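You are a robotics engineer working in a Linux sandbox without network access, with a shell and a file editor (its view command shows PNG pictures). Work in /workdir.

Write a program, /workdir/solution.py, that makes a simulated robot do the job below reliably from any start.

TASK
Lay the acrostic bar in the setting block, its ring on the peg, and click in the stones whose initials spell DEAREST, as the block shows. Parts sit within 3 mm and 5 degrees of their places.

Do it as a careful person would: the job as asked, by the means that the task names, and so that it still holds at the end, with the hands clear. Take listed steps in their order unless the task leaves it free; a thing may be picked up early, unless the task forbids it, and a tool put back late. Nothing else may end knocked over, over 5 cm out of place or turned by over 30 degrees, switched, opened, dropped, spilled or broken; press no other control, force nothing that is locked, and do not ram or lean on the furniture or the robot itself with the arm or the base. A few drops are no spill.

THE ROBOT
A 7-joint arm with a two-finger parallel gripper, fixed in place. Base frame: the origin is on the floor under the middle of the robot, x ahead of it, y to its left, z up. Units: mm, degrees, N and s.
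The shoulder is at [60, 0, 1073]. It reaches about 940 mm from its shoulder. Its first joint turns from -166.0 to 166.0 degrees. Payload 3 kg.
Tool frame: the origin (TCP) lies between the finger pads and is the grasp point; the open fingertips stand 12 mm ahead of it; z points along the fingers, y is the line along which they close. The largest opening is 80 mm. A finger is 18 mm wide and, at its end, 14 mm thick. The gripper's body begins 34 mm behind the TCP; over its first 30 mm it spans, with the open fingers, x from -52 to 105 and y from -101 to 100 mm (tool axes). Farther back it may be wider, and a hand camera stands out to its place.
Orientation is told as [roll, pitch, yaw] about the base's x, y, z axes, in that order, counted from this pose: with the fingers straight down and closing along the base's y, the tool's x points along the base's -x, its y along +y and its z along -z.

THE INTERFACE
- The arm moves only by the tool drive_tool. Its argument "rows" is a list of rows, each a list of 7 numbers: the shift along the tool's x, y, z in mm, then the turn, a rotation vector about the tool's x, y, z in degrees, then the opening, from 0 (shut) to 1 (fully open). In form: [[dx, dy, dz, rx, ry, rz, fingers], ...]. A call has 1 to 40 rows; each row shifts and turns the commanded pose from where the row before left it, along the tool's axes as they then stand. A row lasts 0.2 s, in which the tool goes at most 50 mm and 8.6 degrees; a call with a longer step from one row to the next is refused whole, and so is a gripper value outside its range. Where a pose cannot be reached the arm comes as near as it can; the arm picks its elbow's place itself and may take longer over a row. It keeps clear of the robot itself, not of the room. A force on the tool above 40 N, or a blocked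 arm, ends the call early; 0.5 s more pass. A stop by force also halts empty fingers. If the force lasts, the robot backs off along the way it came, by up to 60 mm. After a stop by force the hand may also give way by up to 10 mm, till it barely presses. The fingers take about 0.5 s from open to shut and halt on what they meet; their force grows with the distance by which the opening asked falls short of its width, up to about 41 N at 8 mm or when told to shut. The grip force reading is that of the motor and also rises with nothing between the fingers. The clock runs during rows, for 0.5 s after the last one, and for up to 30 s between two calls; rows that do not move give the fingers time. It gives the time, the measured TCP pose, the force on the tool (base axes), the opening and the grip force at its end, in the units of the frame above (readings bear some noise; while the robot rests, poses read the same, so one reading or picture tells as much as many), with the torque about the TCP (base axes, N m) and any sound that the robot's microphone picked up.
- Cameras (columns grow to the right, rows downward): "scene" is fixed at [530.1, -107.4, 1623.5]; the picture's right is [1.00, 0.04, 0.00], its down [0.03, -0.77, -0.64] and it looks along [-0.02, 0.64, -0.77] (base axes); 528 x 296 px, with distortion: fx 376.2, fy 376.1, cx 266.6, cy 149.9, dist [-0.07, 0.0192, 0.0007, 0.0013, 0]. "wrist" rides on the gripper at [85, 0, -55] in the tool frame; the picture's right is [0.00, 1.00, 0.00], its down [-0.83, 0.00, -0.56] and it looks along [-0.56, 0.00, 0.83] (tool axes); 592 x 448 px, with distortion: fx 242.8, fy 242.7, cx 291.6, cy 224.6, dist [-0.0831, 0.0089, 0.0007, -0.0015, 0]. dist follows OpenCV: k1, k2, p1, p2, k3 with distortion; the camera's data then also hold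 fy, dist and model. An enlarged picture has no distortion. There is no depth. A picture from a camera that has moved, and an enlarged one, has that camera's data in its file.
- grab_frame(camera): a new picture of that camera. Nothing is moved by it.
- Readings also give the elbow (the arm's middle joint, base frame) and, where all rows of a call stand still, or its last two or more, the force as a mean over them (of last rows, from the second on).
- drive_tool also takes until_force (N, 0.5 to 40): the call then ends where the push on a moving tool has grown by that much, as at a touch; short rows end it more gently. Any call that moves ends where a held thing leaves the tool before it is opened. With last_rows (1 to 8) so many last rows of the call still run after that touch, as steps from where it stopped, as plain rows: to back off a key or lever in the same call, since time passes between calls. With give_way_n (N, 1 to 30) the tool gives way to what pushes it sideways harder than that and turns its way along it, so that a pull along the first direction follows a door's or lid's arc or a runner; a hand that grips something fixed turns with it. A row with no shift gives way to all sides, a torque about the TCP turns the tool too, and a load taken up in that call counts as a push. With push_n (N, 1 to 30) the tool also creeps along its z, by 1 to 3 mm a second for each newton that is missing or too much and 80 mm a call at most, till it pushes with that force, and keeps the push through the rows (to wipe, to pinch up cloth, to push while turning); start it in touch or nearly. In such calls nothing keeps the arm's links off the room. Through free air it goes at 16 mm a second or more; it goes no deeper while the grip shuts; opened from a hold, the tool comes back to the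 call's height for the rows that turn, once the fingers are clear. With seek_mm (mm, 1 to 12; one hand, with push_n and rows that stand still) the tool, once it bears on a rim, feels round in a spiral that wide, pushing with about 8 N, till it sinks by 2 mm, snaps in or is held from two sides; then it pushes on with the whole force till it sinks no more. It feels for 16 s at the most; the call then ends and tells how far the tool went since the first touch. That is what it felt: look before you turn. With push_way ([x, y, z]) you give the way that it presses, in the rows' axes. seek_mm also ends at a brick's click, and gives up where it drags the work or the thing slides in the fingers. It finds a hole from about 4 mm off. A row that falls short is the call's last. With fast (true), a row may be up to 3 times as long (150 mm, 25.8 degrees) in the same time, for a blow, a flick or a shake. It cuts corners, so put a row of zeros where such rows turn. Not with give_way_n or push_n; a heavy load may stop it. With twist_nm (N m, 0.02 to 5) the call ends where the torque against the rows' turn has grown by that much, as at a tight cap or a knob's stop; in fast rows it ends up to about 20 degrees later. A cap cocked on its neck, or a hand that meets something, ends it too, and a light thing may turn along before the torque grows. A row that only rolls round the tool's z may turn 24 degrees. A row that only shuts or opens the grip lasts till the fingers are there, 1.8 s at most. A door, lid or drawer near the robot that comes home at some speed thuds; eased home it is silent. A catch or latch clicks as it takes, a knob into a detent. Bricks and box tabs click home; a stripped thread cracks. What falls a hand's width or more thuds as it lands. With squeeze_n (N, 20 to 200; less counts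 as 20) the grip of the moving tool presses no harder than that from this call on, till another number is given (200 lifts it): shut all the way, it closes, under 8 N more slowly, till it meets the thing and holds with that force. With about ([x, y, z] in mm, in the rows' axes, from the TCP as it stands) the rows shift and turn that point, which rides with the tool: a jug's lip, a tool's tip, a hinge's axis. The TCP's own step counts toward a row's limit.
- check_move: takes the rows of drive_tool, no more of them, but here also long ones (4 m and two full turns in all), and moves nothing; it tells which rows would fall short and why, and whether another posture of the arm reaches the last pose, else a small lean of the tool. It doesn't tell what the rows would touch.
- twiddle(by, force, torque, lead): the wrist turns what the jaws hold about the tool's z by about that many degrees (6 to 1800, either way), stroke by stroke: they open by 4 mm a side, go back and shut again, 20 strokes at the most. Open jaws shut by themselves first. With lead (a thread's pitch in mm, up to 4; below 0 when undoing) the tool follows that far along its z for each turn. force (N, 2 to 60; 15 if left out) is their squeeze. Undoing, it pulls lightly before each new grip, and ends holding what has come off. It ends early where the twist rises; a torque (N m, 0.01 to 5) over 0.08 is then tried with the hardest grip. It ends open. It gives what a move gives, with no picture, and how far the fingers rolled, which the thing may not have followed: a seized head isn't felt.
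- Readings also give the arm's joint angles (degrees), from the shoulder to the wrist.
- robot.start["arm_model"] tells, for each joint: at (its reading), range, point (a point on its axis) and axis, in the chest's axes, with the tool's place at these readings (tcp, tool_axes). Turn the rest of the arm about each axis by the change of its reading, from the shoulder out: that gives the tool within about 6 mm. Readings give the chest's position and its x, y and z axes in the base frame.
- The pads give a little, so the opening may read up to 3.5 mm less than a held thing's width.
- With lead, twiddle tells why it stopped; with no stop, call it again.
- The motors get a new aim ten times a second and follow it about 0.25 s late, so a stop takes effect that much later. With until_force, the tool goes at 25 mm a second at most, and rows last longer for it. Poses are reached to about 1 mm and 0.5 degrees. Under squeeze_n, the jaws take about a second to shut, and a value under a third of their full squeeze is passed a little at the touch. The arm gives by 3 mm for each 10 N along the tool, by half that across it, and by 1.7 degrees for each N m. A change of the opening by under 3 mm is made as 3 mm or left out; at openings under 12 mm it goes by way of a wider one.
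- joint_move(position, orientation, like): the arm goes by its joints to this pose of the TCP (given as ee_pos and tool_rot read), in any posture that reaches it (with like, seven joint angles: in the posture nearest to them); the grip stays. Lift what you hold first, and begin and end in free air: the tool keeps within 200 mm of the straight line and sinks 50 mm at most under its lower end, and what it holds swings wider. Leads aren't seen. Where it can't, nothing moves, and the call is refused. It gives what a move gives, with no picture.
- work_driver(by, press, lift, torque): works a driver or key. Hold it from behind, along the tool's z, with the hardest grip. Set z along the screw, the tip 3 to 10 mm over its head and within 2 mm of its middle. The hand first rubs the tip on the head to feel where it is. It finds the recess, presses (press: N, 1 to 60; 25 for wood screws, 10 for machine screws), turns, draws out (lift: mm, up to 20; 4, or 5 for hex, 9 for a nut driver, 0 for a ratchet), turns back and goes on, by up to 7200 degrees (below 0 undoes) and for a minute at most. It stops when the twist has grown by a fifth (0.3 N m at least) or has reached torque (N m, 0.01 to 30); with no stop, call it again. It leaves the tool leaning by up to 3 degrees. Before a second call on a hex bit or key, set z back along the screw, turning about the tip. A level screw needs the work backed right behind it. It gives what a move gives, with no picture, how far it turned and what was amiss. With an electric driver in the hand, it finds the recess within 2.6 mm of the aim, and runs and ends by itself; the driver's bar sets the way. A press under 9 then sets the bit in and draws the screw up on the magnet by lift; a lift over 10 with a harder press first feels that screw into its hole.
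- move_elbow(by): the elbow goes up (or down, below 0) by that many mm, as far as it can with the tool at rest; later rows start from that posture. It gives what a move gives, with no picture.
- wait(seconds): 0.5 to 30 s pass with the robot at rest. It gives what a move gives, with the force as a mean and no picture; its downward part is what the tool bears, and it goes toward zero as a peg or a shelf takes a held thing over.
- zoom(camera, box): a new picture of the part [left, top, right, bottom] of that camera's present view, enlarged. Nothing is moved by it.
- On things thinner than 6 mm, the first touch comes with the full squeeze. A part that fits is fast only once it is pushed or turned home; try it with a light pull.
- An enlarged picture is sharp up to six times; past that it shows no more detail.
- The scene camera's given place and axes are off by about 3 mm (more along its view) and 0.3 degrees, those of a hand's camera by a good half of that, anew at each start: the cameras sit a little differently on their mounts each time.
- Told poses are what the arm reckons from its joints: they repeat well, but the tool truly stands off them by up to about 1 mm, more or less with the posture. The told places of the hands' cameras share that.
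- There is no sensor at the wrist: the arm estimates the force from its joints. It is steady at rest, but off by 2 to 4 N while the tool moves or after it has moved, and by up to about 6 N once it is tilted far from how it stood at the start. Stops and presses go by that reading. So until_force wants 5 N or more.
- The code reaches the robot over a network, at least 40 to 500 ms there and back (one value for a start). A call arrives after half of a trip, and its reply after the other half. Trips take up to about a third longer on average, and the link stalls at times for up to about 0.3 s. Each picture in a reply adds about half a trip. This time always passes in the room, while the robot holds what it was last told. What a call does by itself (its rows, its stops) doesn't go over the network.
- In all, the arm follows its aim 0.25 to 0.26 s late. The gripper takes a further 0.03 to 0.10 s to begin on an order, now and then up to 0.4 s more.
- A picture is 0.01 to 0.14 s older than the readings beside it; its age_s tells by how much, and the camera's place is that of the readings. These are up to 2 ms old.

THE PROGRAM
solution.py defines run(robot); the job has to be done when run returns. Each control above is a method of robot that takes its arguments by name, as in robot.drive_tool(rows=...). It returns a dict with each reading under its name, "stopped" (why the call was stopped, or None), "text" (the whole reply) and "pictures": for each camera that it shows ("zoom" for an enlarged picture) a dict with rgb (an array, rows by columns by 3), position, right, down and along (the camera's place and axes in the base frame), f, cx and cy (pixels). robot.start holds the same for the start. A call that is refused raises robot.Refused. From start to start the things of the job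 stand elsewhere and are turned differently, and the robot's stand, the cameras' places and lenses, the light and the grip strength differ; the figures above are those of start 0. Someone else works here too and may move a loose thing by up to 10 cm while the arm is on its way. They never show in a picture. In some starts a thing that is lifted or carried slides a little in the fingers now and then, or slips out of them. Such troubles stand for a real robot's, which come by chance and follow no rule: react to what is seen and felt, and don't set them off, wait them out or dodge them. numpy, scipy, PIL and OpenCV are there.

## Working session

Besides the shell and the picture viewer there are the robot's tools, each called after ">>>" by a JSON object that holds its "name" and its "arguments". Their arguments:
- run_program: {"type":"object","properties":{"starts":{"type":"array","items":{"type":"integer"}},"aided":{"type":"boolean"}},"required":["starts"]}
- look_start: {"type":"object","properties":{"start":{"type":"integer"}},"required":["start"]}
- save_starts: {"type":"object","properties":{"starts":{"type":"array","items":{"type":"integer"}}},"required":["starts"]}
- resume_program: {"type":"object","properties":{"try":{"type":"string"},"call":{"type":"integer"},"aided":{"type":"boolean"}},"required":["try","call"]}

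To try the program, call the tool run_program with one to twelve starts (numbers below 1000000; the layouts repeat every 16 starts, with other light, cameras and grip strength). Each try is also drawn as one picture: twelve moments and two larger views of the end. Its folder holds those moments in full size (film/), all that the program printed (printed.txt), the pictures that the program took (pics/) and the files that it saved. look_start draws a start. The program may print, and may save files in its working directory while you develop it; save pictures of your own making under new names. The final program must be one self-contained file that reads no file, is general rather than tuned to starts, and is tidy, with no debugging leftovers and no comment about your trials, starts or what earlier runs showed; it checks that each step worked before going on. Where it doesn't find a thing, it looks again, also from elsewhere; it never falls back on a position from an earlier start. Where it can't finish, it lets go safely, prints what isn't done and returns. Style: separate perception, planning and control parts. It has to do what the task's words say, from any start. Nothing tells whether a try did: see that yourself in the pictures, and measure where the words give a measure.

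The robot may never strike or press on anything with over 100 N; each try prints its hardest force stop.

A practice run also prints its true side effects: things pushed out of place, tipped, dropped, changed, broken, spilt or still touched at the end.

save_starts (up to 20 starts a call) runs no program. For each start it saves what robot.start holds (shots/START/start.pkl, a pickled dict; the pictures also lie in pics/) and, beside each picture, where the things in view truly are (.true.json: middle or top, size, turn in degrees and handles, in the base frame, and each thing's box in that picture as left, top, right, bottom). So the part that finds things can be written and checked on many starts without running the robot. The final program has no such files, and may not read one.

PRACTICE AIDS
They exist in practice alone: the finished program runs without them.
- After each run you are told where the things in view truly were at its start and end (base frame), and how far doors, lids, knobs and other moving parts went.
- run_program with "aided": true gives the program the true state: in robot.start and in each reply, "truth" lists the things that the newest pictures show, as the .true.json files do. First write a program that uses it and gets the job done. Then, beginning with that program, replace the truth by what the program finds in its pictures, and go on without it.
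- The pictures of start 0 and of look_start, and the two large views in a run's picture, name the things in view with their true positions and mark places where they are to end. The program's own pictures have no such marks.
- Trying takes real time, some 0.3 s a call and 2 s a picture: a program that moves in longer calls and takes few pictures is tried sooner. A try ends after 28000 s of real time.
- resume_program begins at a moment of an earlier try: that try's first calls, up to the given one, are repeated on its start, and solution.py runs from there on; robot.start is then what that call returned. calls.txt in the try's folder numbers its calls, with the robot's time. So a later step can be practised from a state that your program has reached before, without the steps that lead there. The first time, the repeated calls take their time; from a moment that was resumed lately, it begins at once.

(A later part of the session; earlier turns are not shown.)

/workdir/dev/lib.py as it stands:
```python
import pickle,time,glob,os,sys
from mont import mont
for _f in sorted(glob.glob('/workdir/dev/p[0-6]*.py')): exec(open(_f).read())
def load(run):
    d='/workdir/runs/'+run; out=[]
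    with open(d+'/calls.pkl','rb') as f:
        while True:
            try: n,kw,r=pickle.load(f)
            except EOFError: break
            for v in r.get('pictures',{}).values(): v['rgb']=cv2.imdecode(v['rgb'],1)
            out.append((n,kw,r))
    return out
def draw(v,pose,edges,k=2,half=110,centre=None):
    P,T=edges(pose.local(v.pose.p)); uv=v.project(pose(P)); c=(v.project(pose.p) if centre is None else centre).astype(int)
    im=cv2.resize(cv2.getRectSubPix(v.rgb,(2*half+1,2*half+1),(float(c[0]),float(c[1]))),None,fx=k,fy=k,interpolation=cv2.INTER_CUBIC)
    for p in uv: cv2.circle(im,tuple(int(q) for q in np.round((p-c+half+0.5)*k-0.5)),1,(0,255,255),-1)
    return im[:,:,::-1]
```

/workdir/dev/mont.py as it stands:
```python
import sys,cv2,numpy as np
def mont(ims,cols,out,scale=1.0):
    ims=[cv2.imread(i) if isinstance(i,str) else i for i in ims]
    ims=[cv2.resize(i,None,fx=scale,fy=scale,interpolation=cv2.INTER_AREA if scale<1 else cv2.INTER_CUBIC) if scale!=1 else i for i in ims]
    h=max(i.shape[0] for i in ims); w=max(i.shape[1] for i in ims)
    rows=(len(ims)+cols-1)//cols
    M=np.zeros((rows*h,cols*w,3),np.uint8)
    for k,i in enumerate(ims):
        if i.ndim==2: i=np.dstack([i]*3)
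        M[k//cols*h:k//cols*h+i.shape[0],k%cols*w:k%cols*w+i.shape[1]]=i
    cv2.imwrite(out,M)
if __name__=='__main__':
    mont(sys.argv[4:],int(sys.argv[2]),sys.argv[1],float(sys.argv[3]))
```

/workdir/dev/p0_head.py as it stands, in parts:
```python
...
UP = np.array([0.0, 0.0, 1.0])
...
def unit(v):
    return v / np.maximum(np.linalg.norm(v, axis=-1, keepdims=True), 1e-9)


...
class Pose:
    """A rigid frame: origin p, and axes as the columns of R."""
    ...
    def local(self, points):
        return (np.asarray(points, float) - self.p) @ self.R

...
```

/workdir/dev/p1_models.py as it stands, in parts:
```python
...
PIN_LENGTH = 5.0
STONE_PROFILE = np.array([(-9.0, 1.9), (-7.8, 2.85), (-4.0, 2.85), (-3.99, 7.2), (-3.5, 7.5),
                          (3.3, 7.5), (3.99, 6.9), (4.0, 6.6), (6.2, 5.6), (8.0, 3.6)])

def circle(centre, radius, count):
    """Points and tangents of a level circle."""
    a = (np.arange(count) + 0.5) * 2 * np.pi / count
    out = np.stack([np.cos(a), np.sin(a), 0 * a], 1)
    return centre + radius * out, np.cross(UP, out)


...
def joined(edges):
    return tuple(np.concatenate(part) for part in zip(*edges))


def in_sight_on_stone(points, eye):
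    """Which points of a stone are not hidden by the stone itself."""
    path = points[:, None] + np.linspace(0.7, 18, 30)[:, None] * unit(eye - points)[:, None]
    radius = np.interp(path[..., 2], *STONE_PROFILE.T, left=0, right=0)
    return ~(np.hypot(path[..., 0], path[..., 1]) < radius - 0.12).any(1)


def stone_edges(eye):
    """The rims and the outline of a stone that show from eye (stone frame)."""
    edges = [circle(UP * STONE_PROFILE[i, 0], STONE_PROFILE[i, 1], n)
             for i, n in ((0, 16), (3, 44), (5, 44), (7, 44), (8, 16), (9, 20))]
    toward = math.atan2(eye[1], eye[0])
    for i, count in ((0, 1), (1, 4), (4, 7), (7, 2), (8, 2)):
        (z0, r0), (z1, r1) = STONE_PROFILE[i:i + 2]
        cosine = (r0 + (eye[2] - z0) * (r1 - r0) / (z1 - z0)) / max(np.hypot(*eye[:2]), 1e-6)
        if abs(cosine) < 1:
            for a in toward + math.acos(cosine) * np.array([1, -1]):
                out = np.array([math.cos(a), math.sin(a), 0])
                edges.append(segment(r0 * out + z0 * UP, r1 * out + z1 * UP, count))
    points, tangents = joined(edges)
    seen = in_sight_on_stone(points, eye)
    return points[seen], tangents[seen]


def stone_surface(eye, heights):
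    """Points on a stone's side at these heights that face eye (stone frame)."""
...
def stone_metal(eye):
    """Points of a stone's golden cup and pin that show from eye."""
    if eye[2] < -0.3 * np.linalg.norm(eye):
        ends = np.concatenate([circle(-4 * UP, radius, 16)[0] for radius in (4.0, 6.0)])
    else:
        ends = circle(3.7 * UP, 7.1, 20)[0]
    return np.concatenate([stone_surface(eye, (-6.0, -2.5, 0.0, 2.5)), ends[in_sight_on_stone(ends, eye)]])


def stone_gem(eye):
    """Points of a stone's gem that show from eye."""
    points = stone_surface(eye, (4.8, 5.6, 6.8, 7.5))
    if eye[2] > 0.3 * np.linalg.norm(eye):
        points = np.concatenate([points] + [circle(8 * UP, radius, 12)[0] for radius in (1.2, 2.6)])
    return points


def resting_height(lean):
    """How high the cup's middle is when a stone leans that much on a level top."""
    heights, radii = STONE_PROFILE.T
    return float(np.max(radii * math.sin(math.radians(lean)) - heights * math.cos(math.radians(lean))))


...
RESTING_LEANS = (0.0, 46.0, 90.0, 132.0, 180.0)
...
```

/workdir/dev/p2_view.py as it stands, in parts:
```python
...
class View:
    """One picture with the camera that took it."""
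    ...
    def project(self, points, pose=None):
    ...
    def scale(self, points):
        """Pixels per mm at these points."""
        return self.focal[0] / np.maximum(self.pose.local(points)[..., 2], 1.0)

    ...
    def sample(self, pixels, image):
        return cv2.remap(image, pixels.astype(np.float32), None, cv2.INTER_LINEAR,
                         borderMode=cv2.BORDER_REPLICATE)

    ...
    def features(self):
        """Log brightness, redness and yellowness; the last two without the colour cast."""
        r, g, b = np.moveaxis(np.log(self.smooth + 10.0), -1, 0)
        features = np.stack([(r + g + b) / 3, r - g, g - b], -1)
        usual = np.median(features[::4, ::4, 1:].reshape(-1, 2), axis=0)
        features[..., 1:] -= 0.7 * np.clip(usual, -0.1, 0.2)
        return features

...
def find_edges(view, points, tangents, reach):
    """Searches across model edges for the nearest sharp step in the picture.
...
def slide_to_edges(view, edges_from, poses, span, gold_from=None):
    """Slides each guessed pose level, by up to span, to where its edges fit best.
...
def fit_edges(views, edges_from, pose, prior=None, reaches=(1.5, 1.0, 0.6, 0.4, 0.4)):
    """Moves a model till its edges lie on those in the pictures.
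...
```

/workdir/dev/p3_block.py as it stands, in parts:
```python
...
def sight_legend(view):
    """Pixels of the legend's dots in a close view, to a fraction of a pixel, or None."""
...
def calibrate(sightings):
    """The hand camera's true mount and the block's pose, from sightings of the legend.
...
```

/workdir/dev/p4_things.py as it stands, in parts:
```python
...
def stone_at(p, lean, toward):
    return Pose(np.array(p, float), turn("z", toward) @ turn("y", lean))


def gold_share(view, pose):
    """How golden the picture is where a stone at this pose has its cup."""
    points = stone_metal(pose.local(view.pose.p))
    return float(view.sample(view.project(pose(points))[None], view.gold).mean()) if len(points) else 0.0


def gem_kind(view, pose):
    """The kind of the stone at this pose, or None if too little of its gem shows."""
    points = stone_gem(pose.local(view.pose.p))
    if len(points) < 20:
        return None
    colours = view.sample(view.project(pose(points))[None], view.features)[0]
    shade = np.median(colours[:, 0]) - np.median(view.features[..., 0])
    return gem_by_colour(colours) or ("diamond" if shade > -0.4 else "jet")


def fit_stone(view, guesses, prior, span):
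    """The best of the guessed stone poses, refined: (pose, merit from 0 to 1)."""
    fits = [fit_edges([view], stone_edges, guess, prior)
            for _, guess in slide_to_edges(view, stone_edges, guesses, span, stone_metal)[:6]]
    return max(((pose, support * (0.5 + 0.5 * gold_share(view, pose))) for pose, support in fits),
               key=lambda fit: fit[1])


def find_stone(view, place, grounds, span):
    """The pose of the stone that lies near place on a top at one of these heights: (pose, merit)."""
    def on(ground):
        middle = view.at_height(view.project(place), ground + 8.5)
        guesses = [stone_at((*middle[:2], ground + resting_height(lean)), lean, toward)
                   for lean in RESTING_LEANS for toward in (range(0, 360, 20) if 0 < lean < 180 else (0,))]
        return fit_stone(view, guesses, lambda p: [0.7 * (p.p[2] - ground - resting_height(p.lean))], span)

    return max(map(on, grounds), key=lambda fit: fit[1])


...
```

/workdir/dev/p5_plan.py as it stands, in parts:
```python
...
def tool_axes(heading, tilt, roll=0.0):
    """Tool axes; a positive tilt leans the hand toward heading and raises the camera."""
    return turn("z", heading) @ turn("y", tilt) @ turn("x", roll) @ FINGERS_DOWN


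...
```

```bash
cd /workdir/runs; for s in 163 167 175; do echo == $s; grep -v '^ #' 010_start$s/out.txt | cut -c1-330 | head -10; done; echo; grep -B6 -A4 "bar release" 010_start163/out.txt | cut -c1-220; echo == 161; grep -v '^ #' 010_start161/out.txt | cut -c1-200 | sed -n '1,60p'; echo; grep -B5 -A4 -E "40 N|exceed|above" 010_start166/out.txt | cut -c1-320
```

```text
== 163
calib 7 [0.38, 0.04, 1.54] [676.16, 534.25, 779.12] -45.01 0.13
survey [(None, [-214.0, -158.0]), ('sapphire', [-228.0, -92.0]), (None, [-143.0, -77.0]), ('emerald', [-172.0, -32.0]), ('ruby', [-22.0, -167.0]), (None, [-109.0, -120.0]), (None, [71.0, -120.0]), ('emerald', [131.0, -56.0]), ('amethyst', [245.0, -46.0])] [588.75, 447.97, 771.11]
study bar [631.21, 475.9, 774.49] -43.75 0.17 0.79 ('acros', [631.0, 475.0, 774.0], 0, -44.0)
bar hover [630.83, 475.96, 774.68] -43.95 0.18 0.71
bar held [-15.72, -0.7, 8.12] [-15.49, -0.3, 7.45] [-0.15, -0.0, 0.28] 0.71
bar held [-15.13, -0.01, 7.11] [-15.72, -0.7, 8.12] [0.02, 0.09, -0.07] 0.72
bar release [-45.12, -0.24, 16.01] 709.8 1.55
check bar [[-0.17, -0.77, 1.53], [-0.21, 2.88, 1.53]] 9.08 0.69 0.85 [-0.05, 0.1, 0.23] ('acros', [696.0, 560.0, 783.0], 9, -44.0)
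check bar [[-0.05, -0.26, 1.49], [-0.07, 2.42, 1.66]] 8.7 0.75 0.81 [-0.51, 0.04, 0.13] ('acros', [696.0, 560.0, 783.0], 9, -44.0)
SETBACK the bar does not lie in its bed
== 167
calib 7 [0.73, 3.5, 2.26] [605.48, 604.38, 778.34] -44.99 0.11
survey [('sapphire', [-243.0, -62.0]), ('amethyst', [-164.0, 42.0]), (None, [-91.0, -166.0]), (None, [-108.0, -113.0]), ('coral', [71.0, -107.0]), ('emerald', [172.0, -46.0]), ('emerald', [144.0, 18.0]), (None, [247.0, -85.0]), ('ruby', [272.0, 40.0])] [523.92, 522.81, 770.34]
study bar [569.69, 572.68, 773.66] -46.92 0.55 0.78 ('acros', [569.0, 573.0, 774.0], 0, -47.0)
SETBACK the bar cannot be gripped where it lies
study bar [569.65, 573.12, 773.56] -46.97 0.49 0.78 ('acros', [569.0, 573.0, 774.0], 0, -47.0)
SETBACK the bar cannot be gripped where it lies
study bar [569.76, 573.11, 773.43] -46.98 0.52 0.77 ('acros', [569.0, 573.0, 774.0], 0, -47.0)
SETBACK the bar cannot be gripped where it lies
study bar [569.46, 573.02, 773.61] -47.02 0.47 0.76 ('acros', [569.0, 573.0, 774.0], 0, -47.0)
SETBACK the bar cannot be gripped where it lies
== 175
calib 6 [-0.44, -0.81, -2.94] [534.82, 534.05, 777.88] -44.97 0.08
survey [('ruby', [-162.0, -79.0]), (None, [-287.0, -71.0]), ('emerald', [-209.0, -63.0]), (None, [-109.0, -119.0]), ('amethyst', [85.0, -172.0]), ('emerald', [200.0, -113.0]), ('coral', [71.0, -115.0]), (None, [120.0, -86.0]), (None, [165.0, -25.0])] [447.48, 448.26, 769.89]
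study bar [497.41, 502.71, 773.25] -46.64 0.24 0.78 ('acros', [497.0, 503.0, 774.0], 0, -47.0)
SETBACK the bar cannot be gripped where it lies
study bar [497.1, 503.05, 773.14] -46.66 0.24 0.73 ('acros', [497.0, 503.0, 774.0], 0, -47.0)
SETBACK the bar cannot be gripped where it lies
study bar [497.11, 503.12, 773.05] -46.63 0.23 0.75 ('acros', [497.0, 503.0, 774.0], 0, -47.0)
SETBACK the bar cannot be gripped where it lies
study bar [496.96, 502.95, 773.16] -46.67 0.24 0.78 ('acros', [497.0, 503.0, 774.0], 0, -47.0)
SETBACK the bar cannot be gripped where it lies

bar held [-15.72, -0.7, 8.12] [-15.49, -0.3, 7.45] [-0.15, -0.0, 0.28] 0.71
 #40 2 {'until_force': 8.0} [690.8, 562.5, 812.4] [15.9, 0.0, -45.1] w 23.5 29.7 F [-1.3, 1.0, 0.5] t 49.8 
 #41 zoom
bar held [-15.13, -0.01, 7.11] [-15.72, -0.7, 8.12] [0.02, 0.09, -0.07] 0.72
 #42 2 {'until_force': 8.0} [689.7, 562.9, 804.0] [16.3, -0.3, -45.1] w 23.5 29.7 F [-0.3, 0.5, 0.1] t 51.1 
 #43 3 {'until_force': 8.0} [689.9, 562.0, 799.1] [15.9, -0.5, -45.0] w 23.5 30.0 F [-1.6, 0.1, 0.2] t 52.4 
bar release [-45.12, -0.24, 16.01] 709.8 1.55
 #44 2  [689.8, 562.1, 798.8] [15.9, -0.5, -44.9] w 28.6 0.1 F [-0.9, 0.5, -0.1] t 53.4 
 #45 4  [689.2, 562.0, 822.1] [15.9, -0.5, -44.9] w 28.6 0.0 F [-0.9, 1.4, -2.0] t 54.8 
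 #46 18  [667.1, 520.7, 870.6] [0.3, -0.3, 45.0] w 80.1 0.0 F [0.0, 1.0, -1.5] t 59.1 
 #47 zoom
== 161
calib 7 [-0.04, 0.53, -3.34] [605.14, 533.48, 779.0] -44.92 0.16
survey [('ruby', [-209.0, 35.0]), ('sapphire', [-29.0, -160.0]), (None, [-108.0, -120.0]), (None, [95.0, -171.0]), (None, [72.0, -120.0]), ('emerald', [206.0, -76.0]), ('emerald', [134.0, -41.0]), (No
study bar [554.91, 510.28, 773.99] -45.53 0.18 0.77 ('acros', [555.0, 511.0, 774.0], 0, -46.0)
bar hover [554.96, 510.65, 774.32] -45.72 0.13 0.69
bar held [-15.89, 0.06, 9.28] [-15.55, -0.36, 9.02] [-0.22, 0.49, 0.18] 0.67
bar held [-15.49, 0.27, 8.94] [-15.89, 0.06, 9.28] [0.03, 0.01, -0.0] 0.72
bar release [-44.73, -0.63, 0.02] 709.49 0.53
check bar [[0.4, -0.24, -1.03], [0.4, -0.07, -0.54]] 0.18 0.78 0.8 [-0.21, 0.02, -0.02] ('acros', [625.0, 558.0, 781.0], 0, -45.0)
=== slot 0
measure [755.28, 420.94, 769.54] 168.18 8.12 0.5 None ('topaz', [756.0, 421.0, 769.0], 0, -109.0)
measure [677.79, 277.76, 770.07] 2.49 148.15 0.48 diamond ('diamo', [678.0, 278.0, 769.0], 0, -109.0)
grasp [140.0, 10.0, 0.0] 582.42 10 True 23.0
measure [677.77, 277.64, 770.09] 2.52 143.15 0.52 diamond ('diamo', [678.0, 278.0, 769.0], 0, -109.0)
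held [-1.91, 0.07, 10.2] [-1.78, 0.0, 10.23] -1.31 0.45
bar local [-0.04, 0.09, -0.01] 0.44 [180.13, 10.0, 0.0] 689.74
entered [0.22, 0.17, 1.14]
set? [0.33, 0.1, -0.17] 2.55 0.64 ('diamo', [583.0, 601.0, 788.0], 0, -69.0)
=== slot 1
measure [672.46, 412.73, 769.94] 2.84 -171.58 0.55 emerald ('emera', [673.0, 413.0, 769.0], 0, 2.0)
measure [698.12, 335.81, 769.96] 2.83 169.14 0.53 emerald ('emera', [698.0, 336.0, 769.0], 0, -106.0)
grasp [150.0, 15.0, 0.0] 615.78 15 True 23.0
measure [697.63, 335.75, 770.12] 2.29 167.12 0.57 emerald ('emera', [698.0, 336.0, 769.0], 0, -106.0)
held [-3.96, 0.26, 9.94] [-3.9, 0.0, 10.26] -3.06 0.52
bar local [0.14, 0.67, -0.02] 0.36 [165.13, 15.0, 0.0] 688.95
entered [0.45, 0.53, 0.99]
set? [0.21, 0.61, 0.1] 2.81 0.68 ('emera', [600.0, 585.0, 788.0], 0, -91.0)
=== slot 2
measure [551.52, 346.55, 769.11] 178.32 -17.13 0.79 None ('ameth', [552.0, 347.0, 769.0], 180, -12.0)
grasp [210.0, 35.0, 0.0] 444.45 -13.0 False 23.0
measure [551.73, 346.44, 768.92] 179.65 58.75 0.72 None ('ameth', [552.0, 347.0, 769.0], 180, -12.0)
place [687.87, 298.62, 777.21] [160.72, -13.0, 0.0]
measure [680.98, 298.14, 769.26] 131.78 138.91 0.74 None ('ameth', [682.0, 298.0, 768.0], 132, -57.0)
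grasp [138.91, 30.0, 0.0] 580.44 -11.78 False 23.0
measure [680.93, 298.14, 769.38] 130.54 139.77 0.76 None ('ameth', [682.0, 298.0, 768.0], 132, -57.0)
place [687.71, 298.67, 776.5] [160.72, -11.78, 0.0]
measure [683.35, 299.48, 768.69] 92.84 161.97 0.67 None ('ameth', [684.0, 300.0, 767.0], 90, -109.0)
measure [682.84, 299.74, 768.73] 92.24 159.45 0.53 amethyst ('ameth', [684.0, 300.0, 767.0], 90, -109.0)
grasp [-20.55, -10.0, 0.0] 585.46 36.24 False 23.0
measure [682.71, 300.16, 768.58] 92.32 161.26 0.62 amethyst ('ameth', [684.0, 300.0, 767.0], 90, -109.0)
place [681.62, 302.49, 777.82] [125.72, 36.24, 0.0]
SETBACK stopped on the way: stopped in row 21: the held thing left the tool; the commanded pose is now the measured one
measure [676.31, 290.9, 769.13] 107.09 46.14 0.14 diamond ('ameth', [653.0, 270.0, 769.0], 0, -115.0)
measure [682.0, 290.23, 769.1] 122.22 -141.07 0.08 diamond ('ameth', [653.0, 270.0, 769.0], 0, -115.0)
measure [652.15, 270.13, 770.02] 2.77 -179.51 0.51 amethyst ('ameth', [653.0, 270.0, 769.0], 0, -115.0)
grasp [140.0, 15.0, 0.0] 551.54 15 True 23.0
measure [651.88, 269.83, 770.08] 2.54 143.66 0.52 amethyst ('ameth', [653.0, 270.0, 769.0], 0, -115.0)
held [-3.94, 0.25, 10.33] [-3.9, 0.0, 10.26] -2.25 0.45
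bar local [0.26, 0.62, -0.02] 0.49 [165.13, 15.0, 0.0] 687.18
entered [0.64, 0.39, 2.02]
set? [0.1, 1.0, 0.16] 2.84 0.68 ('ameth', [616.0, 569.0, 788.0], 0, -90.0)
=== slot 3
measure [484.55, 708.81, 769.97] 2.59 -147.99 0.53 ruby ('ruby ', [485.0, 709.0, 769.0], 0, -152.0)
grasp [220.0, 20.0, 0.0] 688.72 20 True 23.0
measure [484.46, 708.54, 770.04] 2.52 -137.47 0.53 ruby ('ruby ', [485.0, 709.0, 769.0], 0, -152.0)
held [-4.78, 0.23, 10.12] [-4.87, 0.0, 10.31] -1.59 0.52
bar local [0.48, 0.36, -0.02] 0.38 [155.13, 20.0, 0.0] 689.55
entered [0.39, 0.81, 1.87]
set? [0.68, 0.97, -0.08] 2.66 0.64 ('ruby ', [633.0, 553.0, 788.0], 0, 143.0)
=== slot 4
grasp [150.0, 15.0, 0.0] 637.44 15 True 23.0

held [-5.33, -0.03, 10.33] [-4.87, 0.0, 10.31] -3.3 0.52
bar local [0.12, 0.47, -0.0] 0.43 [165.29, 20.0, 0.0] 686.46
 #142 3 {'until_force': 8.0} [735.9, 448.4, 807.7] [0.0, 19.9, 165.2] w 13.8 24.8 F [-1.2, -1.2, -1.9] t 228.7 
 #143 12 {'until_force': 8.0} [735.9, 448.6, 801.0] [0.0, 19.9, 165.2] w 13.8 25.4 F [-1.6, -2.3, -1.7] t 230.6 ["stopped in row 6: the force on the tool changed by as much as was asked; the commanded pose now lies on the row's line, as far along as the tool got"]
entered [-0.57, 0.03, 1.0]
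 #144 26 {'until_force': 27.0} [737.8, 449.3, 798.3] [-0.2, 20.1, 165.2] w 13.8 24.7 F [-4.3, -2.2, 1.1] t 234.6 ['heard: snap', 'stops so far: 1, the hardest at 40 N', 'stopped in row 16: the force on the tool passed its limit at 40 N (the readings are from after the stop); the commanded pose is now the measured one']
 #145 2  [737.8, 449.4, 798.5] [-0.1, 20.1, 165.2] w 19.1 0.4 F [-1.6, -1.4, 0.9] t 235.9 ['stops so far: 1, the hardest at 40 N']
 #146 4  [738.4, 449.4, 821.5] [-0.2, 20.1, 165.2] w 18.9 0.1 F [-0.4, -1.5, -1.0] t 237.5 ['stops so far: 1, the hardest at 40 N']
 #147 zoom
set? [0.55, 0.86, -0.04] 2.21 0.62 ('sapph', [736.0, 450.0, 788.0], 0, 99.0)
=== slot 6
 #148 8  [556.6, 651.7, 835.8] [0.1, 12.1, -167.2] w 60.0 0.0 F [-0.3, -0.7, 0.1] t 240.3 ['stops so far: 1, the hardest at 40 N']
 #149 zoom
measure [561.35, 654.38, 769.42] 2.78 -162.5 0.46 topaz ('topaz', [561.0, 655.0, 769.0], 0, -166.0)
grasp [210.0, 20.0, 0.0] 688.17 20 True 23.0
 #150 4  [562.6, 655.7, 825.0] [0.0, 20.1, -150.3] w 23.0 0.0 F [-0.8, -0.3, -0.4] t 242.6 ['stops so far: 1, the hardest at 40 N']
 #151 zoom
measure [560.91, 654.38, 769.47] 0.87 -21.36 0.51 topaz ('topaz', [561.0, 655.0, 769.0], 0, -166.0)
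 #152 4 {'until_force': 8.0} [561.3, 654.8, 796.4] [0.0, 19.9, -149.9] w 23.0 0.0 F [-1.0, -1.2, -1.7] t 245.0 ['stops so far: 1, the hardest at 40 N']
 #153 3 {'until_force': 8.0} [562.2, 654.4, 787.9] [0.0, 20.0, -149.9] w 23.0 0.1 F [-0.8, -0.9, -0.7] t 246.3 ['stops so far: 1, the hardest at 40 N']
 #154 3 {'until_force': 8.0} [561.7, 655.6, 780.7] [0.0, 20.0, -149.9] w 23.0 0.0 F [-1.6, -1.9, -0.5] t 247.7 ['stops so far: 1, the hardest at 40 N']
 #155 2  [561.7, 655.5, 780.6] [0.0, 20.0, -149.9] w 13.8 25.2 F [-1.8, -2.0, -0.7] t 249.0 ['stops so far: 1, the hardest at 40 N']
 #156 14  [753.0, 430.5, 823.7] [-0.2, 19.8, 170.2] w 13.8 24.6 F [0.1, -1.3, -1.8] t 252.6 ['stops so far: 1, the hardest at 40 N']
 #157 2 {'until_force': 8.0} [750.8, 433.0, 811.9] [-0.2, 20.0, 170.2] w 13.8 25.2 F [-2.2, -1.5, -0.8] t 253.8 ['stops so far: 1, the hardest at 40 N']
 #158 zoom
held [-4.45, 0.2, 10.51] [-4.87, 0.0, 10.31] -2.97 0.53
bar local [0.08, -0.15, -0.01] 0.27 [170.29, 20.0, 0.0] 686.45
 #159 3 {'until_force': 8.0} [752.1, 432.2, 807.4] [0.3, 19.8, 170.4] w 13.8 24.8 F [-0.7, -0.6, -1.4] t 255.6 ['stops so far: 1, the hardest at 40 N']
 #160 12 {'until_force': 8.0} [752.7, 432.7, 801.1] [-0.2, 20.2, 170.3] w 13.8 25.2 F [-0.3, -1.9, -0.8] t 258.4 ['stops so far: 1, the hardest at 40 N', "stopped in row 10: the force on the tool changed by as much as was asked; the commanded pose now lies on the row's line, as far along as the tool got"]
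entered [0.85, 0.51, 1.23]
 #161 26 {'until_force': 27.0} [754.3, 432.6, 798.4] [-0.2, 20.4, 169.8] w 14.0 25.1 F [-2.2, 0.2, 2.3] t 262.3 ['heard: snap', 'stops so far: 1, the hardest at 40 N', "stopped in row 16: the force on the tool changed by as much as was asked; the commanded pose now lies on the row's line, as far along as the tool got"]
 #162 2  [753.4, 432.1, 798.4] [0.2, 20.2, 169.9] w 18.9 0.0 F [-0.9, -1.9, 2.1] t 263.4 ['stops so far: 1, the hardest at 40 N']
 #163 4  [753.0, 431.7, 821.1] [0.3, 20.2, 170.0] w 19.1 0.0 F [-1.3, -1.3, -1.7] t 264.9 ['stops so far: 1, the hardest at 40 N']
 #164 zoom
set? [0.82, 0.48, -0.26] 2.32 0.63 ('topaz', [752.0, 433.0, 788.0], 0, 154.0)
 #165 28  [434.0, 283.6, 1107.2] [0.3, 0.1, 0.0] w 19.1 0.1 F [-1.1, -1.0, -0.1] t 271.7 ['stops so far: 1, the hardest at 40 N']
```

```bash
cd /workdir/dev; cat >> lib.py <<'E'
import re,ast
def session(run):
    """calls, mount, block for a recorded job run"""
    C=load(run); S=[]
    for n,kw,r in C[:24]:
        if n=='zoom' and kw['camera']=='wrist' and len(S)<7:
            v=View(r['pictures']['zoom']); s=sight_legend(v)
            if s: S.append((v,*s))
    M,B,e=calibrate(S); return C,M,B
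def tagged(run,tag):
    """(call number of the last zoom, line) for log lines starting with tag"""
    out=[];last=None
    for l in open('/workdir/runs/'+run+'/out.txt'):
        m=re.match(r' #(\d+) zoom',l)
        if m: last=int(m.group(1))
        elif l.startswith(tag): out.append((last,l.strip()))
    return out
def vec(l,k=0): return np.array(ast.literal_eval(re.findall(r'\[[^\[\]]*\]',l)[k]))
def toolpose(C,i):
    while 'ee_pos' not in C[i][2]: i-=1
    r=C[i][2]; ro,ti,he=r['tool_rot']; return Pose(np.array(r['ee_pos'],float),tool_axes(he,ti,ro))
E
cat > a11.py <<'E'
from lib import *
ims=[]
for run,ks in (('010_start161',(0,1,3,6,8,10)),('009_start0',(0,4,7))):
    C,M,B=session(run); L=tagged(run,'measure')
    for k in ks:
        i,l=L[k]; v=View(C[i][2]['pictures']['zoom'],M); p=vec(l)
        pose,m=find_stone(v,p,[B.p[2]-18],5); print(l[:70],pose.lean,m,v.scale(p))
        ims.append(draw(v,pose,stone_edges,k=3,half=75))
mont(ims,3,'../tmp/m.png')
E
python3 a11.py
```

```text
measure [755.28, 420.94, 769.54] 168.18 8.12 0.5 None ('topaz', [756.0 168.3398225536544 0.5064316858642736 7.126458244588647
measure [677.79, 277.76, 770.07] 2.49 148.15 0.48 diamond ('diamo', [6 2.484556416810215 0.47533207977362446 7.099709421713406
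measure [672.46, 412.73, 769.94] 2.84 -171.58 0.55 emerald ('emera', [ 2.8402098778287446 0.5543204460665783 7.063111228065064
measure [551.52, 346.55, 769.11] 178.32 -17.13 0.79 None ('ameth', [55 178.32076320532374 0.7937302085921492 7.050573683392641
measure [680.98, 298.14, 769.26] 131.78 138.91 0.74 None ('ameth', [68 131.76372006256705 0.7406794447389576 6.976066278137685
measure [683.35, 299.48, 768.69] 92.84 161.97 0.67 None ('ameth', [684 92.82997609221012 0.6743670479160632 6.978101617324517
measure [406.39, 701.15, 769.99] 2.61 -154.98 0.54 topaz ('topaz', [40 2.625617220564517 0.5378809932787474 7.0778865392703505
measure [759.52, 425.48, 769.91] 2.78 164.37 0.57 emerald ('emera', [7 2.796867262656973 0.5740782603880248 7.086170397347657
measure [781.5, 344.83, 769.95] 2.67 159.56 0.55 amethyst ('ameth', [7 2.6755886115342586 0.5482492140760302 9.628489103219831
```

View /workdir/tmp/m.png

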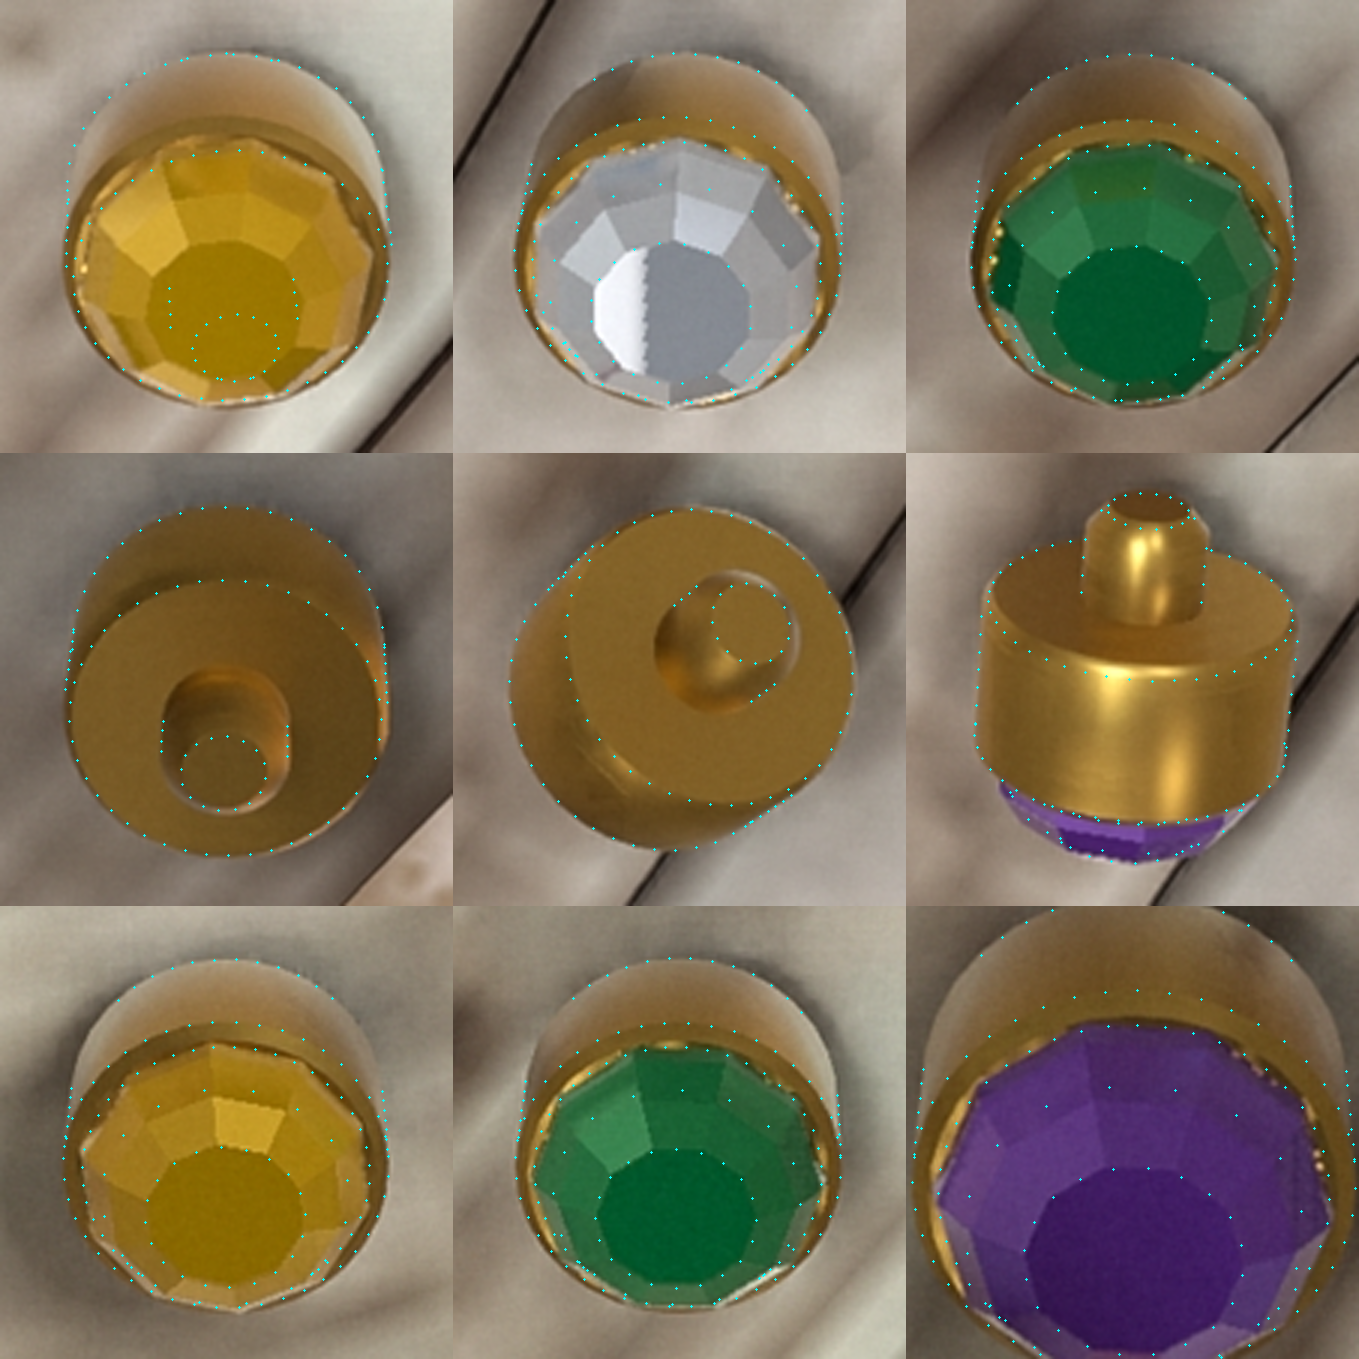

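```bash
cd /workdir/dev; cat > a12.py <<'E'
from lib import *
D=[]
for run in ('010_start161','009_start0','010_start166','010_start172'):
    C,M,B=session(run)
    for i,l in tagged(run,'measure'):
        m=re.match(r"measure (\[.*?\]) (\S+) (\S+) (\S+) (\S+) \('(.{4,5})', (\[.*?\]), (\d+)",l)
        p=np.array(ast.literal_eval(m[1])); t=np.array(ast.literal_eval(m[7]))
        if np.linalg.norm(p-t)>4: continue
        v=View(C[i][2]['pictures']['zoom'],M); lean=float(m[8])
        D.append((C[i][2]['pictures']['zoom'],M.p,M.R,p,lean,float(m[3]),m[6],B.p[2]-18,run))
pickle.dump(D,open('../tmp/stones.pkl','wb')); print(len(D),[d[4] for d in D if d[4]])
E
python3 a12.py; cat > a13.py <<'E'
from lib import *
D=pickle.load(open('../tmp/stones.pkl','rb'))
rings=np.array([(-9.0,1.9),(-7.9,2.85),(-4.0,2.85),(-4.0,7.3),(3.6,7.5),(4.2,6.6),(6.6,5.4),(8.0,3.5)])
def ring_edges(eye,k):
    P,T=circle(UP*rings[k,0],rings[k,1],40); Q=P+0.0
    Q[:,:2]*=1+0.15/rings[k,1]
    s=in_sight_on_stone(Q,eye); return P[s],T[s]
V=[(View(d[0],Pose(d[1],d[2])),stone_at(d[3],d[4],d[5]),d) for d in D]
for it in range(4):
    A=[[] for _ in rings]; 
    for n,(v,pose,d) in enumerate(V):
        ax=pose.axis
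        pr=(lambda p:np.append(300*(p.axis-ax),0.2*(p.p[2]-d[7]-resting_height(d[4])))) if d[4] in (0,180) else (lambda p:[5*(p.lean-d[4]),0.2*(p.p[2]-d[7]-resting_height(d[4]))])
        pose,s=fit_edges([v],lambda e:joined([ring_edges(e,k) for k in range(len(rings))]),pose,pr,(0.8,0.5,0.4)); V[n]=(v,pose,d)
        for k in range(len(rings)):
            P,T=ring_edges(pose.local(v.pose.p),k)
            if len(P)<3: continue
            f,nr,st=find_edges(v,pose(P),T@pose.R.T,0.4); sc=v.scale(pose.p)
            e=lambda Q:((v.project(pose(Q))-f)*nr).sum(1)/sc
            e0=e(P); A[k].append(np.c_[(e(P+0.01*UP)-e0)/0.01,(e(P+0.01*unit(P*(1,1,0)))-e0)/0.01,e0,st])
    for k in range(len(rings)):
        a=np.concatenate(A[k]); x=np.zeros(2)
        for _ in range(5):
            w=a[:,3]/(1+((a[:,:2]@x+a[:,2])/0.2)**2); x=-np.linalg.solve(a[:,:2].T@(a[:,:2]*w[:,None])+np.eye(2)*3,a[:,:2].T@(a[:,2]*w))
        rings[k]+=x
        if it==3: print(k,np.round(rings[k],2),len(a),round(a[:,3].mean(),2),round(float(np.median(abs(a[:,2]))),2))
    print(np.round(rings,2).tolist(), np.mean([p.p[2]-d[7]-9 for v,p,d in V if d[4]==0]))
for v,p,d in V[::2]:
    g=stone_gem(p.local(v.pose.p)); m=stone_metal(p.local(v.pose.p))
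    f=lambda P:np.round(np.median(v.sample(v.project(p(P))[None],v.features)[0],0)-[np.median(v.features[...,0]),0,0],2) if len(P) else None
    print(d[8][-3:],d[6],d[4],f(g),f(m),round(gold_share(v,p),2))
E
python3 a13.py
```

```text
68 [180.0, 180.0, 132.0, 132.0, 90.0, 90.0, 90.0, 46.0, 46.0]
[[-8.95, 1.9], [-7.9, 2.92], [-4.22, 2.93], [-4.0, 7.41], [3.5, 7.48], [4.25, 6.61], [6.91, 5.23], [8.13, 3.46]] 0.21086841064427556
[[-8.93, 1.9], [-7.88, 2.94], [-4.26, 2.95], [-3.96, 7.43], [3.48, 7.48], [4.27, 6.61], [6.93, 5.23], [8.14, 3.46]] 0.20896697995337712
[[-8.95, 1.9], [-7.85, 2.96], [-4.27, 2.95], [-3.91, 7.45], [3.47, 7.48], [4.28, 6.61], [6.93, 5.23], [8.13, 3.46]] 0.18431574026882672
0 [-8.96  1.9 ] 260 0.76 0.05
1 [-7.84  2.97] 239 0.63 0.08
2 [-4.3   2.95] 156 0.75 0.04
3 [-3.87  7.47] 1562 0.76 0.03
4 [3.46 7.49] 2588 0.86 0.02
5 [4.28 6.61] 2472 0.94 0.12
6 [6.92 5.23] 2517 0.8 0.07
7 [8.13 3.46] 2518 0.86 0.04
[[-8.96, 1.9], [-7.84, 2.97], [-4.3, 2.95], [-3.87, 7.47], [3.46, 7.49], [4.28, 6.61], [6.92, 5.23], [8.13, 3.46]] 0.16181843190511283
161 topaz 0.0 [-0.53  0.19  1.33] [-0.42  0.19  0.41] 0.49
161 diamo 0.0 [-0.14 -0.04 -0.05] [-0.46  0.2   0.46] 0.51
161 emera 0.0 [-0.86 -0.95  0.45] [-0.45  0.17  0.41] 0.55
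161 ameth 180.0 None [-0.55  0.21  0.69] 0.95
161 ameth 132.0 None [-0.66  0.23  0.71] 0.96
161 ameth 90.0 [-0.54  0.36 -0.64] [-0.7   0.24  0.67] 0.93
161 ameth 90.0 [-0.8   0.35 -0.52] [-0.61  0.21  0.57] 0.73
161 ameth 0.0 [-0.47  0.41 -0.72] [-0.36  0.19  0.44] 0.49
161 ruby  0.0 [-0.64  1.03 -0.17] [-0.28  0.2   0.43] 0.49
161 sapph 0.0 [-0.66 -0.31 -0.84] [-0.47  0.19  0.45] 0.47
161 topaz 0.0 [-0.35  0.21  1.02] [-0.65  0.23  0.7 ] 0.99
161 topaz 0.0 [-0.54  0.2   1.18] [-0.44  0.18  0.43] 0.5
161 topaz 0.0 [-0.66  0.21  1.29] [-0.44  0.19  0.43] 0.52
rt0 topaz 0.0 [-0.53  0.19  1.18] [-0.35  0.18  0.42] 0.49
rt0 diamo 0.0 [-0.22 -0.05 -0.06] [-0.42  0.18  0.42] 0.51
rt0 emera 0.0 [-0.83 -0.93  0.42] [-0.45  0.18  0.44] 0.56
rt0 ameth 0.0 [-0.5   0.45 -0.92] [-0.48  0.19  0.39] 0.47
rt0 ruby  0.0 [-0.81  1.11 -0.2 ] [-0.42  0.2   0.37] 0.44
rt0 emera 0.0 [-0.76 -0.85  0.41] [-0.44  0.18  0.45] 0.58
rt0 sapph 0.0 [-0.64 -0.37 -0.87] [-0.43  0.19  0.4 ] 0.45
166 diamo 0.0 [ 0.02 -0.06 -0.08] [-0.5   0.17  0.39] 0.47
166 emera 0.0 [-0.8  -0.98  0.45] [-0.51  0.18  0.42] 0.53
166 emera 46.0 [-0.42 -0.68  0.42] [-0.17  0.21  0.75] 1.0
166 ameth 0.0 [-0.65  0.44 -0.75] [-0.57  0.22  0.42] 0.47
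166 ruby  0.0 [-0.88  1.09 -0.16] [-0.42  0.21  0.47] 0.49
166 sapph 0.0 [-0.68 -0.34 -0.87] [-0.46  0.18  0.37] 0.43
166 topaz 0.0 [-0.56  0.2   1.27] [-0.41  0.19  0.44] 0.48
172 diamo 0.0 [-0.07 -0.07 -0.08] [-0.49  0.18  0.4 ] 0.49
172 emera 0.0 [-0.84 -0.91  0.45] [-0.57  0.17  0.45] 0.55
172 emera 0.0 [-0.69 -1.03  0.46] [-0.33  0.18  0.46] 0.62
172 ameth 0.0 [-0.45  0.44 -0.8 ] [-0.4   0.21  0.44] 0.51
172 ruby  0.0 [-0.87  1.1  -0.22] [-0.44  0.16  0.56] 0.65
172 sapph 0.0 [-0.72 -0.32 -0.86] [-0.45  0.16  0.37] 0.45
172 topaz 0.0 [-0.52  0.19  1.19] [-0.54  0.18  0.48] 0.53
```

```bash
cd /workdir/dev; python3 - <<'E'
s=open('p1_models.py').read()
s=s.replace('''STONE_PROFILE = np.array([(-9.0, 1.9), (-7.8, 2.85), (-4.0, 2.85), (-3.99, 7.2), (-3.5, 7.5),
                          (3.3, 7.5), (3.99, 6.9), (4.0, 6.6), (6.2, 5.6), (8.0, 3.6)])''','''STONE_PROFILE = np.array([(-9.0, 1.9), (-7.9, 2.95), (-4.0, 2.95), (-3.95, 7.5),   # (z, radius)
                          (3.45, 7.5), (4.2, 6.6), (6.85, 5.25), (8.05, 3.45)])''')
s=s.replace('''    edges = [circle(UP * STONE_PROFILE[i, 0], STONE_PROFILE[i, 1], n)
             for i, n in ((0, 16), (3, 44), (5, 44), (7, 44), (8, 16), (9, 20))]''','''    edges = [circle(UP * z, radius, count)
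             for (z, radius), count in zip(STONE_PROFILE, (16, 16, 24, 40, 40, 36, 20, 24))]''')
s=s.replace("for i, count in ((0, 1), (1, 4), (4, 7), (7, 2), (8, 2)):","for i, count in ((1, 4), (3, 7), (5, 2), (6, 1)):")
s=s.replace("ends = circle(3.7 * UP, 7.1, 20)[0]","ends = circle(3.85 * UP, 7.1, 20)[0]")
s=s.replace("stone_surface(eye, (4.8, 5.6, 6.8, 7.5))","stone_surface(eye, (4.9, 5.6, 6.3, 7.4))").replace("circle(8 * UP, radius, 12)","circle(8.05 * UP, radius, 12)")
open('p1_models.py','w').write(s)
s=open('p4_things.py').read()
a=s.index('def gold_share'); b=s.index('def gem_kind')
s=s[:a]+'''def metal_look(view, pose):
    """From 0 to 1: how much the cup of a stone at this pose looks like gold, and not like topaz."""
    points = stone_metal(pose.local(view.pose.p))
    if not len(points):
        return 0.0
    pixels = view.project(pose(points))[None]
    topaz = np.clip((view.sample(pixels, view.features)[..., 2] - 0.85) / 0.25, 0, 1)
    return min(1.0, view.sample(pixels, view.gold).mean() / 0.4) * (1.0 - float(topaz.mean()))


'''+s[b:]
a=s.index('def fit_stone'); b=s.index('def find_stone(')
s=s[:a]+'''def fit_stone(view, guesses, prior, span):
    """The best of the guessed stone poses, refined: (pose, merit from 0 to 1)."""
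    slid = [guess for _, guess in slide_to_edges(view, stone_edges, guesses, span, stone_metal)]
    best_by_lean = {round(guess.lean / 30): guess for guess in reversed(slid[4:])}
    fits = [fit_edges([view], stone_edges, guess, prior) for guess in slid[:4] + list(best_by_lean.values())]
    return max(((pose, support * (0.5 + 0.5 * metal_look(view, pose))) for pose, support in fits),
               key=lambda fit: fit[1])


'''+s[b:]
open('p4_things.py','w').write(s)
E
cat > a14.py <<'E'
from lib import *
D=pickle.load(open('../tmp/stones.pkl','rb'))
t0=time.time()
for d in D:
    v=View(d[0],Pose(d[1],d[2])); ground=d[7]; res={}
    for lean in RESTING_LEANS:
        g=[stone_at((*d[3][:2],ground+resting_height(lean)),lean,t) for t in (range(0,360,20) if 0<lean<180 else (0,))]
        p,m=fit_stone(v,g,lambda p:[0.7*(p.p[2]-ground-resting_height(p.lean))],8); res[lean]=(m,p)
    good=[x for x in res.values() if abs(x[1].lean-d[4])<12]; bad=[x for x in res.values() if abs(x[1].lean-d[4])>=12]
    g=max(good,key=lambda x:x[0]); b=max(bad,key=lambda x:x[0])
    print(d[8][-3:],d[6][:4],int(d[4]),'|%.1f %.2f z%.1f| %d %.2f'%(g[1].lean,g[0],g[1].p[2]-ground,b[1].lean,b[0]),end='   \n' if d[4] or d[6]=='topaz' else '; ')
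print(time.time()-t0)
E
python3 a14.py
```

```text
161 topa 0 |0.3 0.73 z8.9| 50 0.43   
161 diam 0 |0.4 0.76 z9.1| 139 0.32; 161 diam 0 |0.2 0.76 z9.0| 136 0.34; 161 emer 0 |0.1 0.81 z8.8| 137 0.38; 161 emer 0 |0.1 0.81 z9.0| 62 0.42; 161 emer 0 |0.2 0.81 z8.9| 137 0.41; 161 amet 180 |179.3 0.70 z8.0| 6 0.50   
161 amet 180 |179.8 0.73 z8.0| 4 0.45   
161 amet 132 |131.8 0.63 z8.3| 42 0.49   
161 amet 132 |127.7 0.71 z8.2| 42 0.48   
161 amet 90 |90.7 0.70 z7.5| 43 0.44   
161 amet 90 |89.4 0.58 z7.5| 128 0.40   
161 amet 90 |89.3 0.77 z7.4| 128 0.43   
161 amet 0 |0.3 0.76 z9.0| 137 0.32; 161 amet 0 |0.1 0.79 z8.9| 138 0.36; 161 ruby 0 |0.4 0.80 z8.9| 168 0.34; 161 ruby 0 |0.3 0.82 z9.0| 50 0.46; 161 emer 0 |0.3 0.82 z8.9| 137 0.40; 161 sapp 0 |0.3 0.81 z9.0| 44 0.41; 161 sapp 0 |0.3 0.79 z9.0| 47 0.37; 161 topa 0 |0.3 0.75 z8.8| 42 0.43   
161 topa 0 |0.3 0.79 z8.9| 170 0.44   
161 topa 0 |0.2 0.78 z8.9| 62 0.41   
161 topa 0 |0.3 0.79 z9.0| 179 0.43   
161 topa 0 |0.3 0.75 z9.0| 179 0.41   
161 topa 0 |0.2 0.79 z9.1| 65 0.43   
rt0 topa 0 |0.2 0.78 z9.0| 50 0.44   
rt0 diam 0 |0.2 0.67 z9.1| 49 0.34; rt0 diam 0 |0.1 0.76 z9.0| 140 0.38; rt0 emer 0 |0.2 0.77 z9.0| 57 0.41; rt0 emer 0 |0.1 0.82 z8.9| 44 0.42; rt0 emer 0 |0.1 0.80 z8.9| 58 0.46; rt0 amet 0 |0.1 0.80 z9.0| 169 0.36; rt0 amet 0 |0.1 0.78 z8.9| 169 0.39; rt0 ruby 0 |0.0 0.77 z9.0| 169 0.36; rt0 ruby 0 |0.2 0.81 z9.0| 170 0.42; rt0 emer 0 |0.0 0.78 z9.0| 59 0.41; rt0 sapp 0 |0.2 0.82 z8.9| 51 0.36; rt0 sapp 0 |0.2 0.79 z8.9| 54 0.38; rt0 topa 0 |0.2 0.79 z8.9| 55 0.44   
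166 diam 0 |0.9 0.67 z9.2| 138 0.33; 166 diam 0 |0.2 0.73 z9.0| 44 0.36; 166 emer 0 |0.2 0.74 z9.0| 45 0.37; 166 emer 46 |45.7 0.69 z8.1| 126 0.42   
166 emer 46 |46.2 0.84 z8.1| 86 0.43   
166 amet 0 |0.2 0.69 z8.9| 138 0.26; 166 amet 0 |0.0 0.76 z8.9| 51 0.36; 166 ruby 0 |0.3 0.73 z8.8| 50 0.33; 166 ruby 0 |0.1 0.76 z8.9| 136 0.35; 166 emer 0 |0.2 0.73 z9.0| 138 0.37; 166 sapp 0 |0.1 0.75 z9.0| 142 0.31; 166 sapp 0 |0.4 0.76 z9.0| 50 0.37; 166 topa 0 |0.4 0.67 z9.0| 44 0.37   
166 topa 0 |0.4 0.73 z9.0| 50 0.41   
172 diam 0 |0.3 0.72 z9.1| 169 0.34; 172 diam 0 |0.4 0.70 z9.1| 132 0.40; 172 emer 0 |0.3 0.72 z9.0| 45 0.41; 172 emer 0 |0.2 0.79 z9.0| 50 0.40; 172 emer 0 |0.2 0.79 z9.0| 60 0.43; 172 amet 0 |0.2 0.81 z9.1| 137 0.36; 172 amet 0 |0.2 0.74 z9.0| 47 0.41; 172 ruby 0 |0.3 0.77 z9.0| 45 0.42; 172 ruby 0 |0.3 0.81 z9.1| 138 0.45; 172 emer 0 |0.2 0.77 z9.0| 64 0.43; 172 sapp 0 |0.4 0.77 z9.1| 50 0.36; 172 sapp 0 |0.3 0.77 z9.1| 139 0.40; 172 topa 0 |0.3 0.74 z9.0| 49 0.43   
172 topa 0 |0.2 0.81 z9.1| 179 0.42   
22.655381441116333
```

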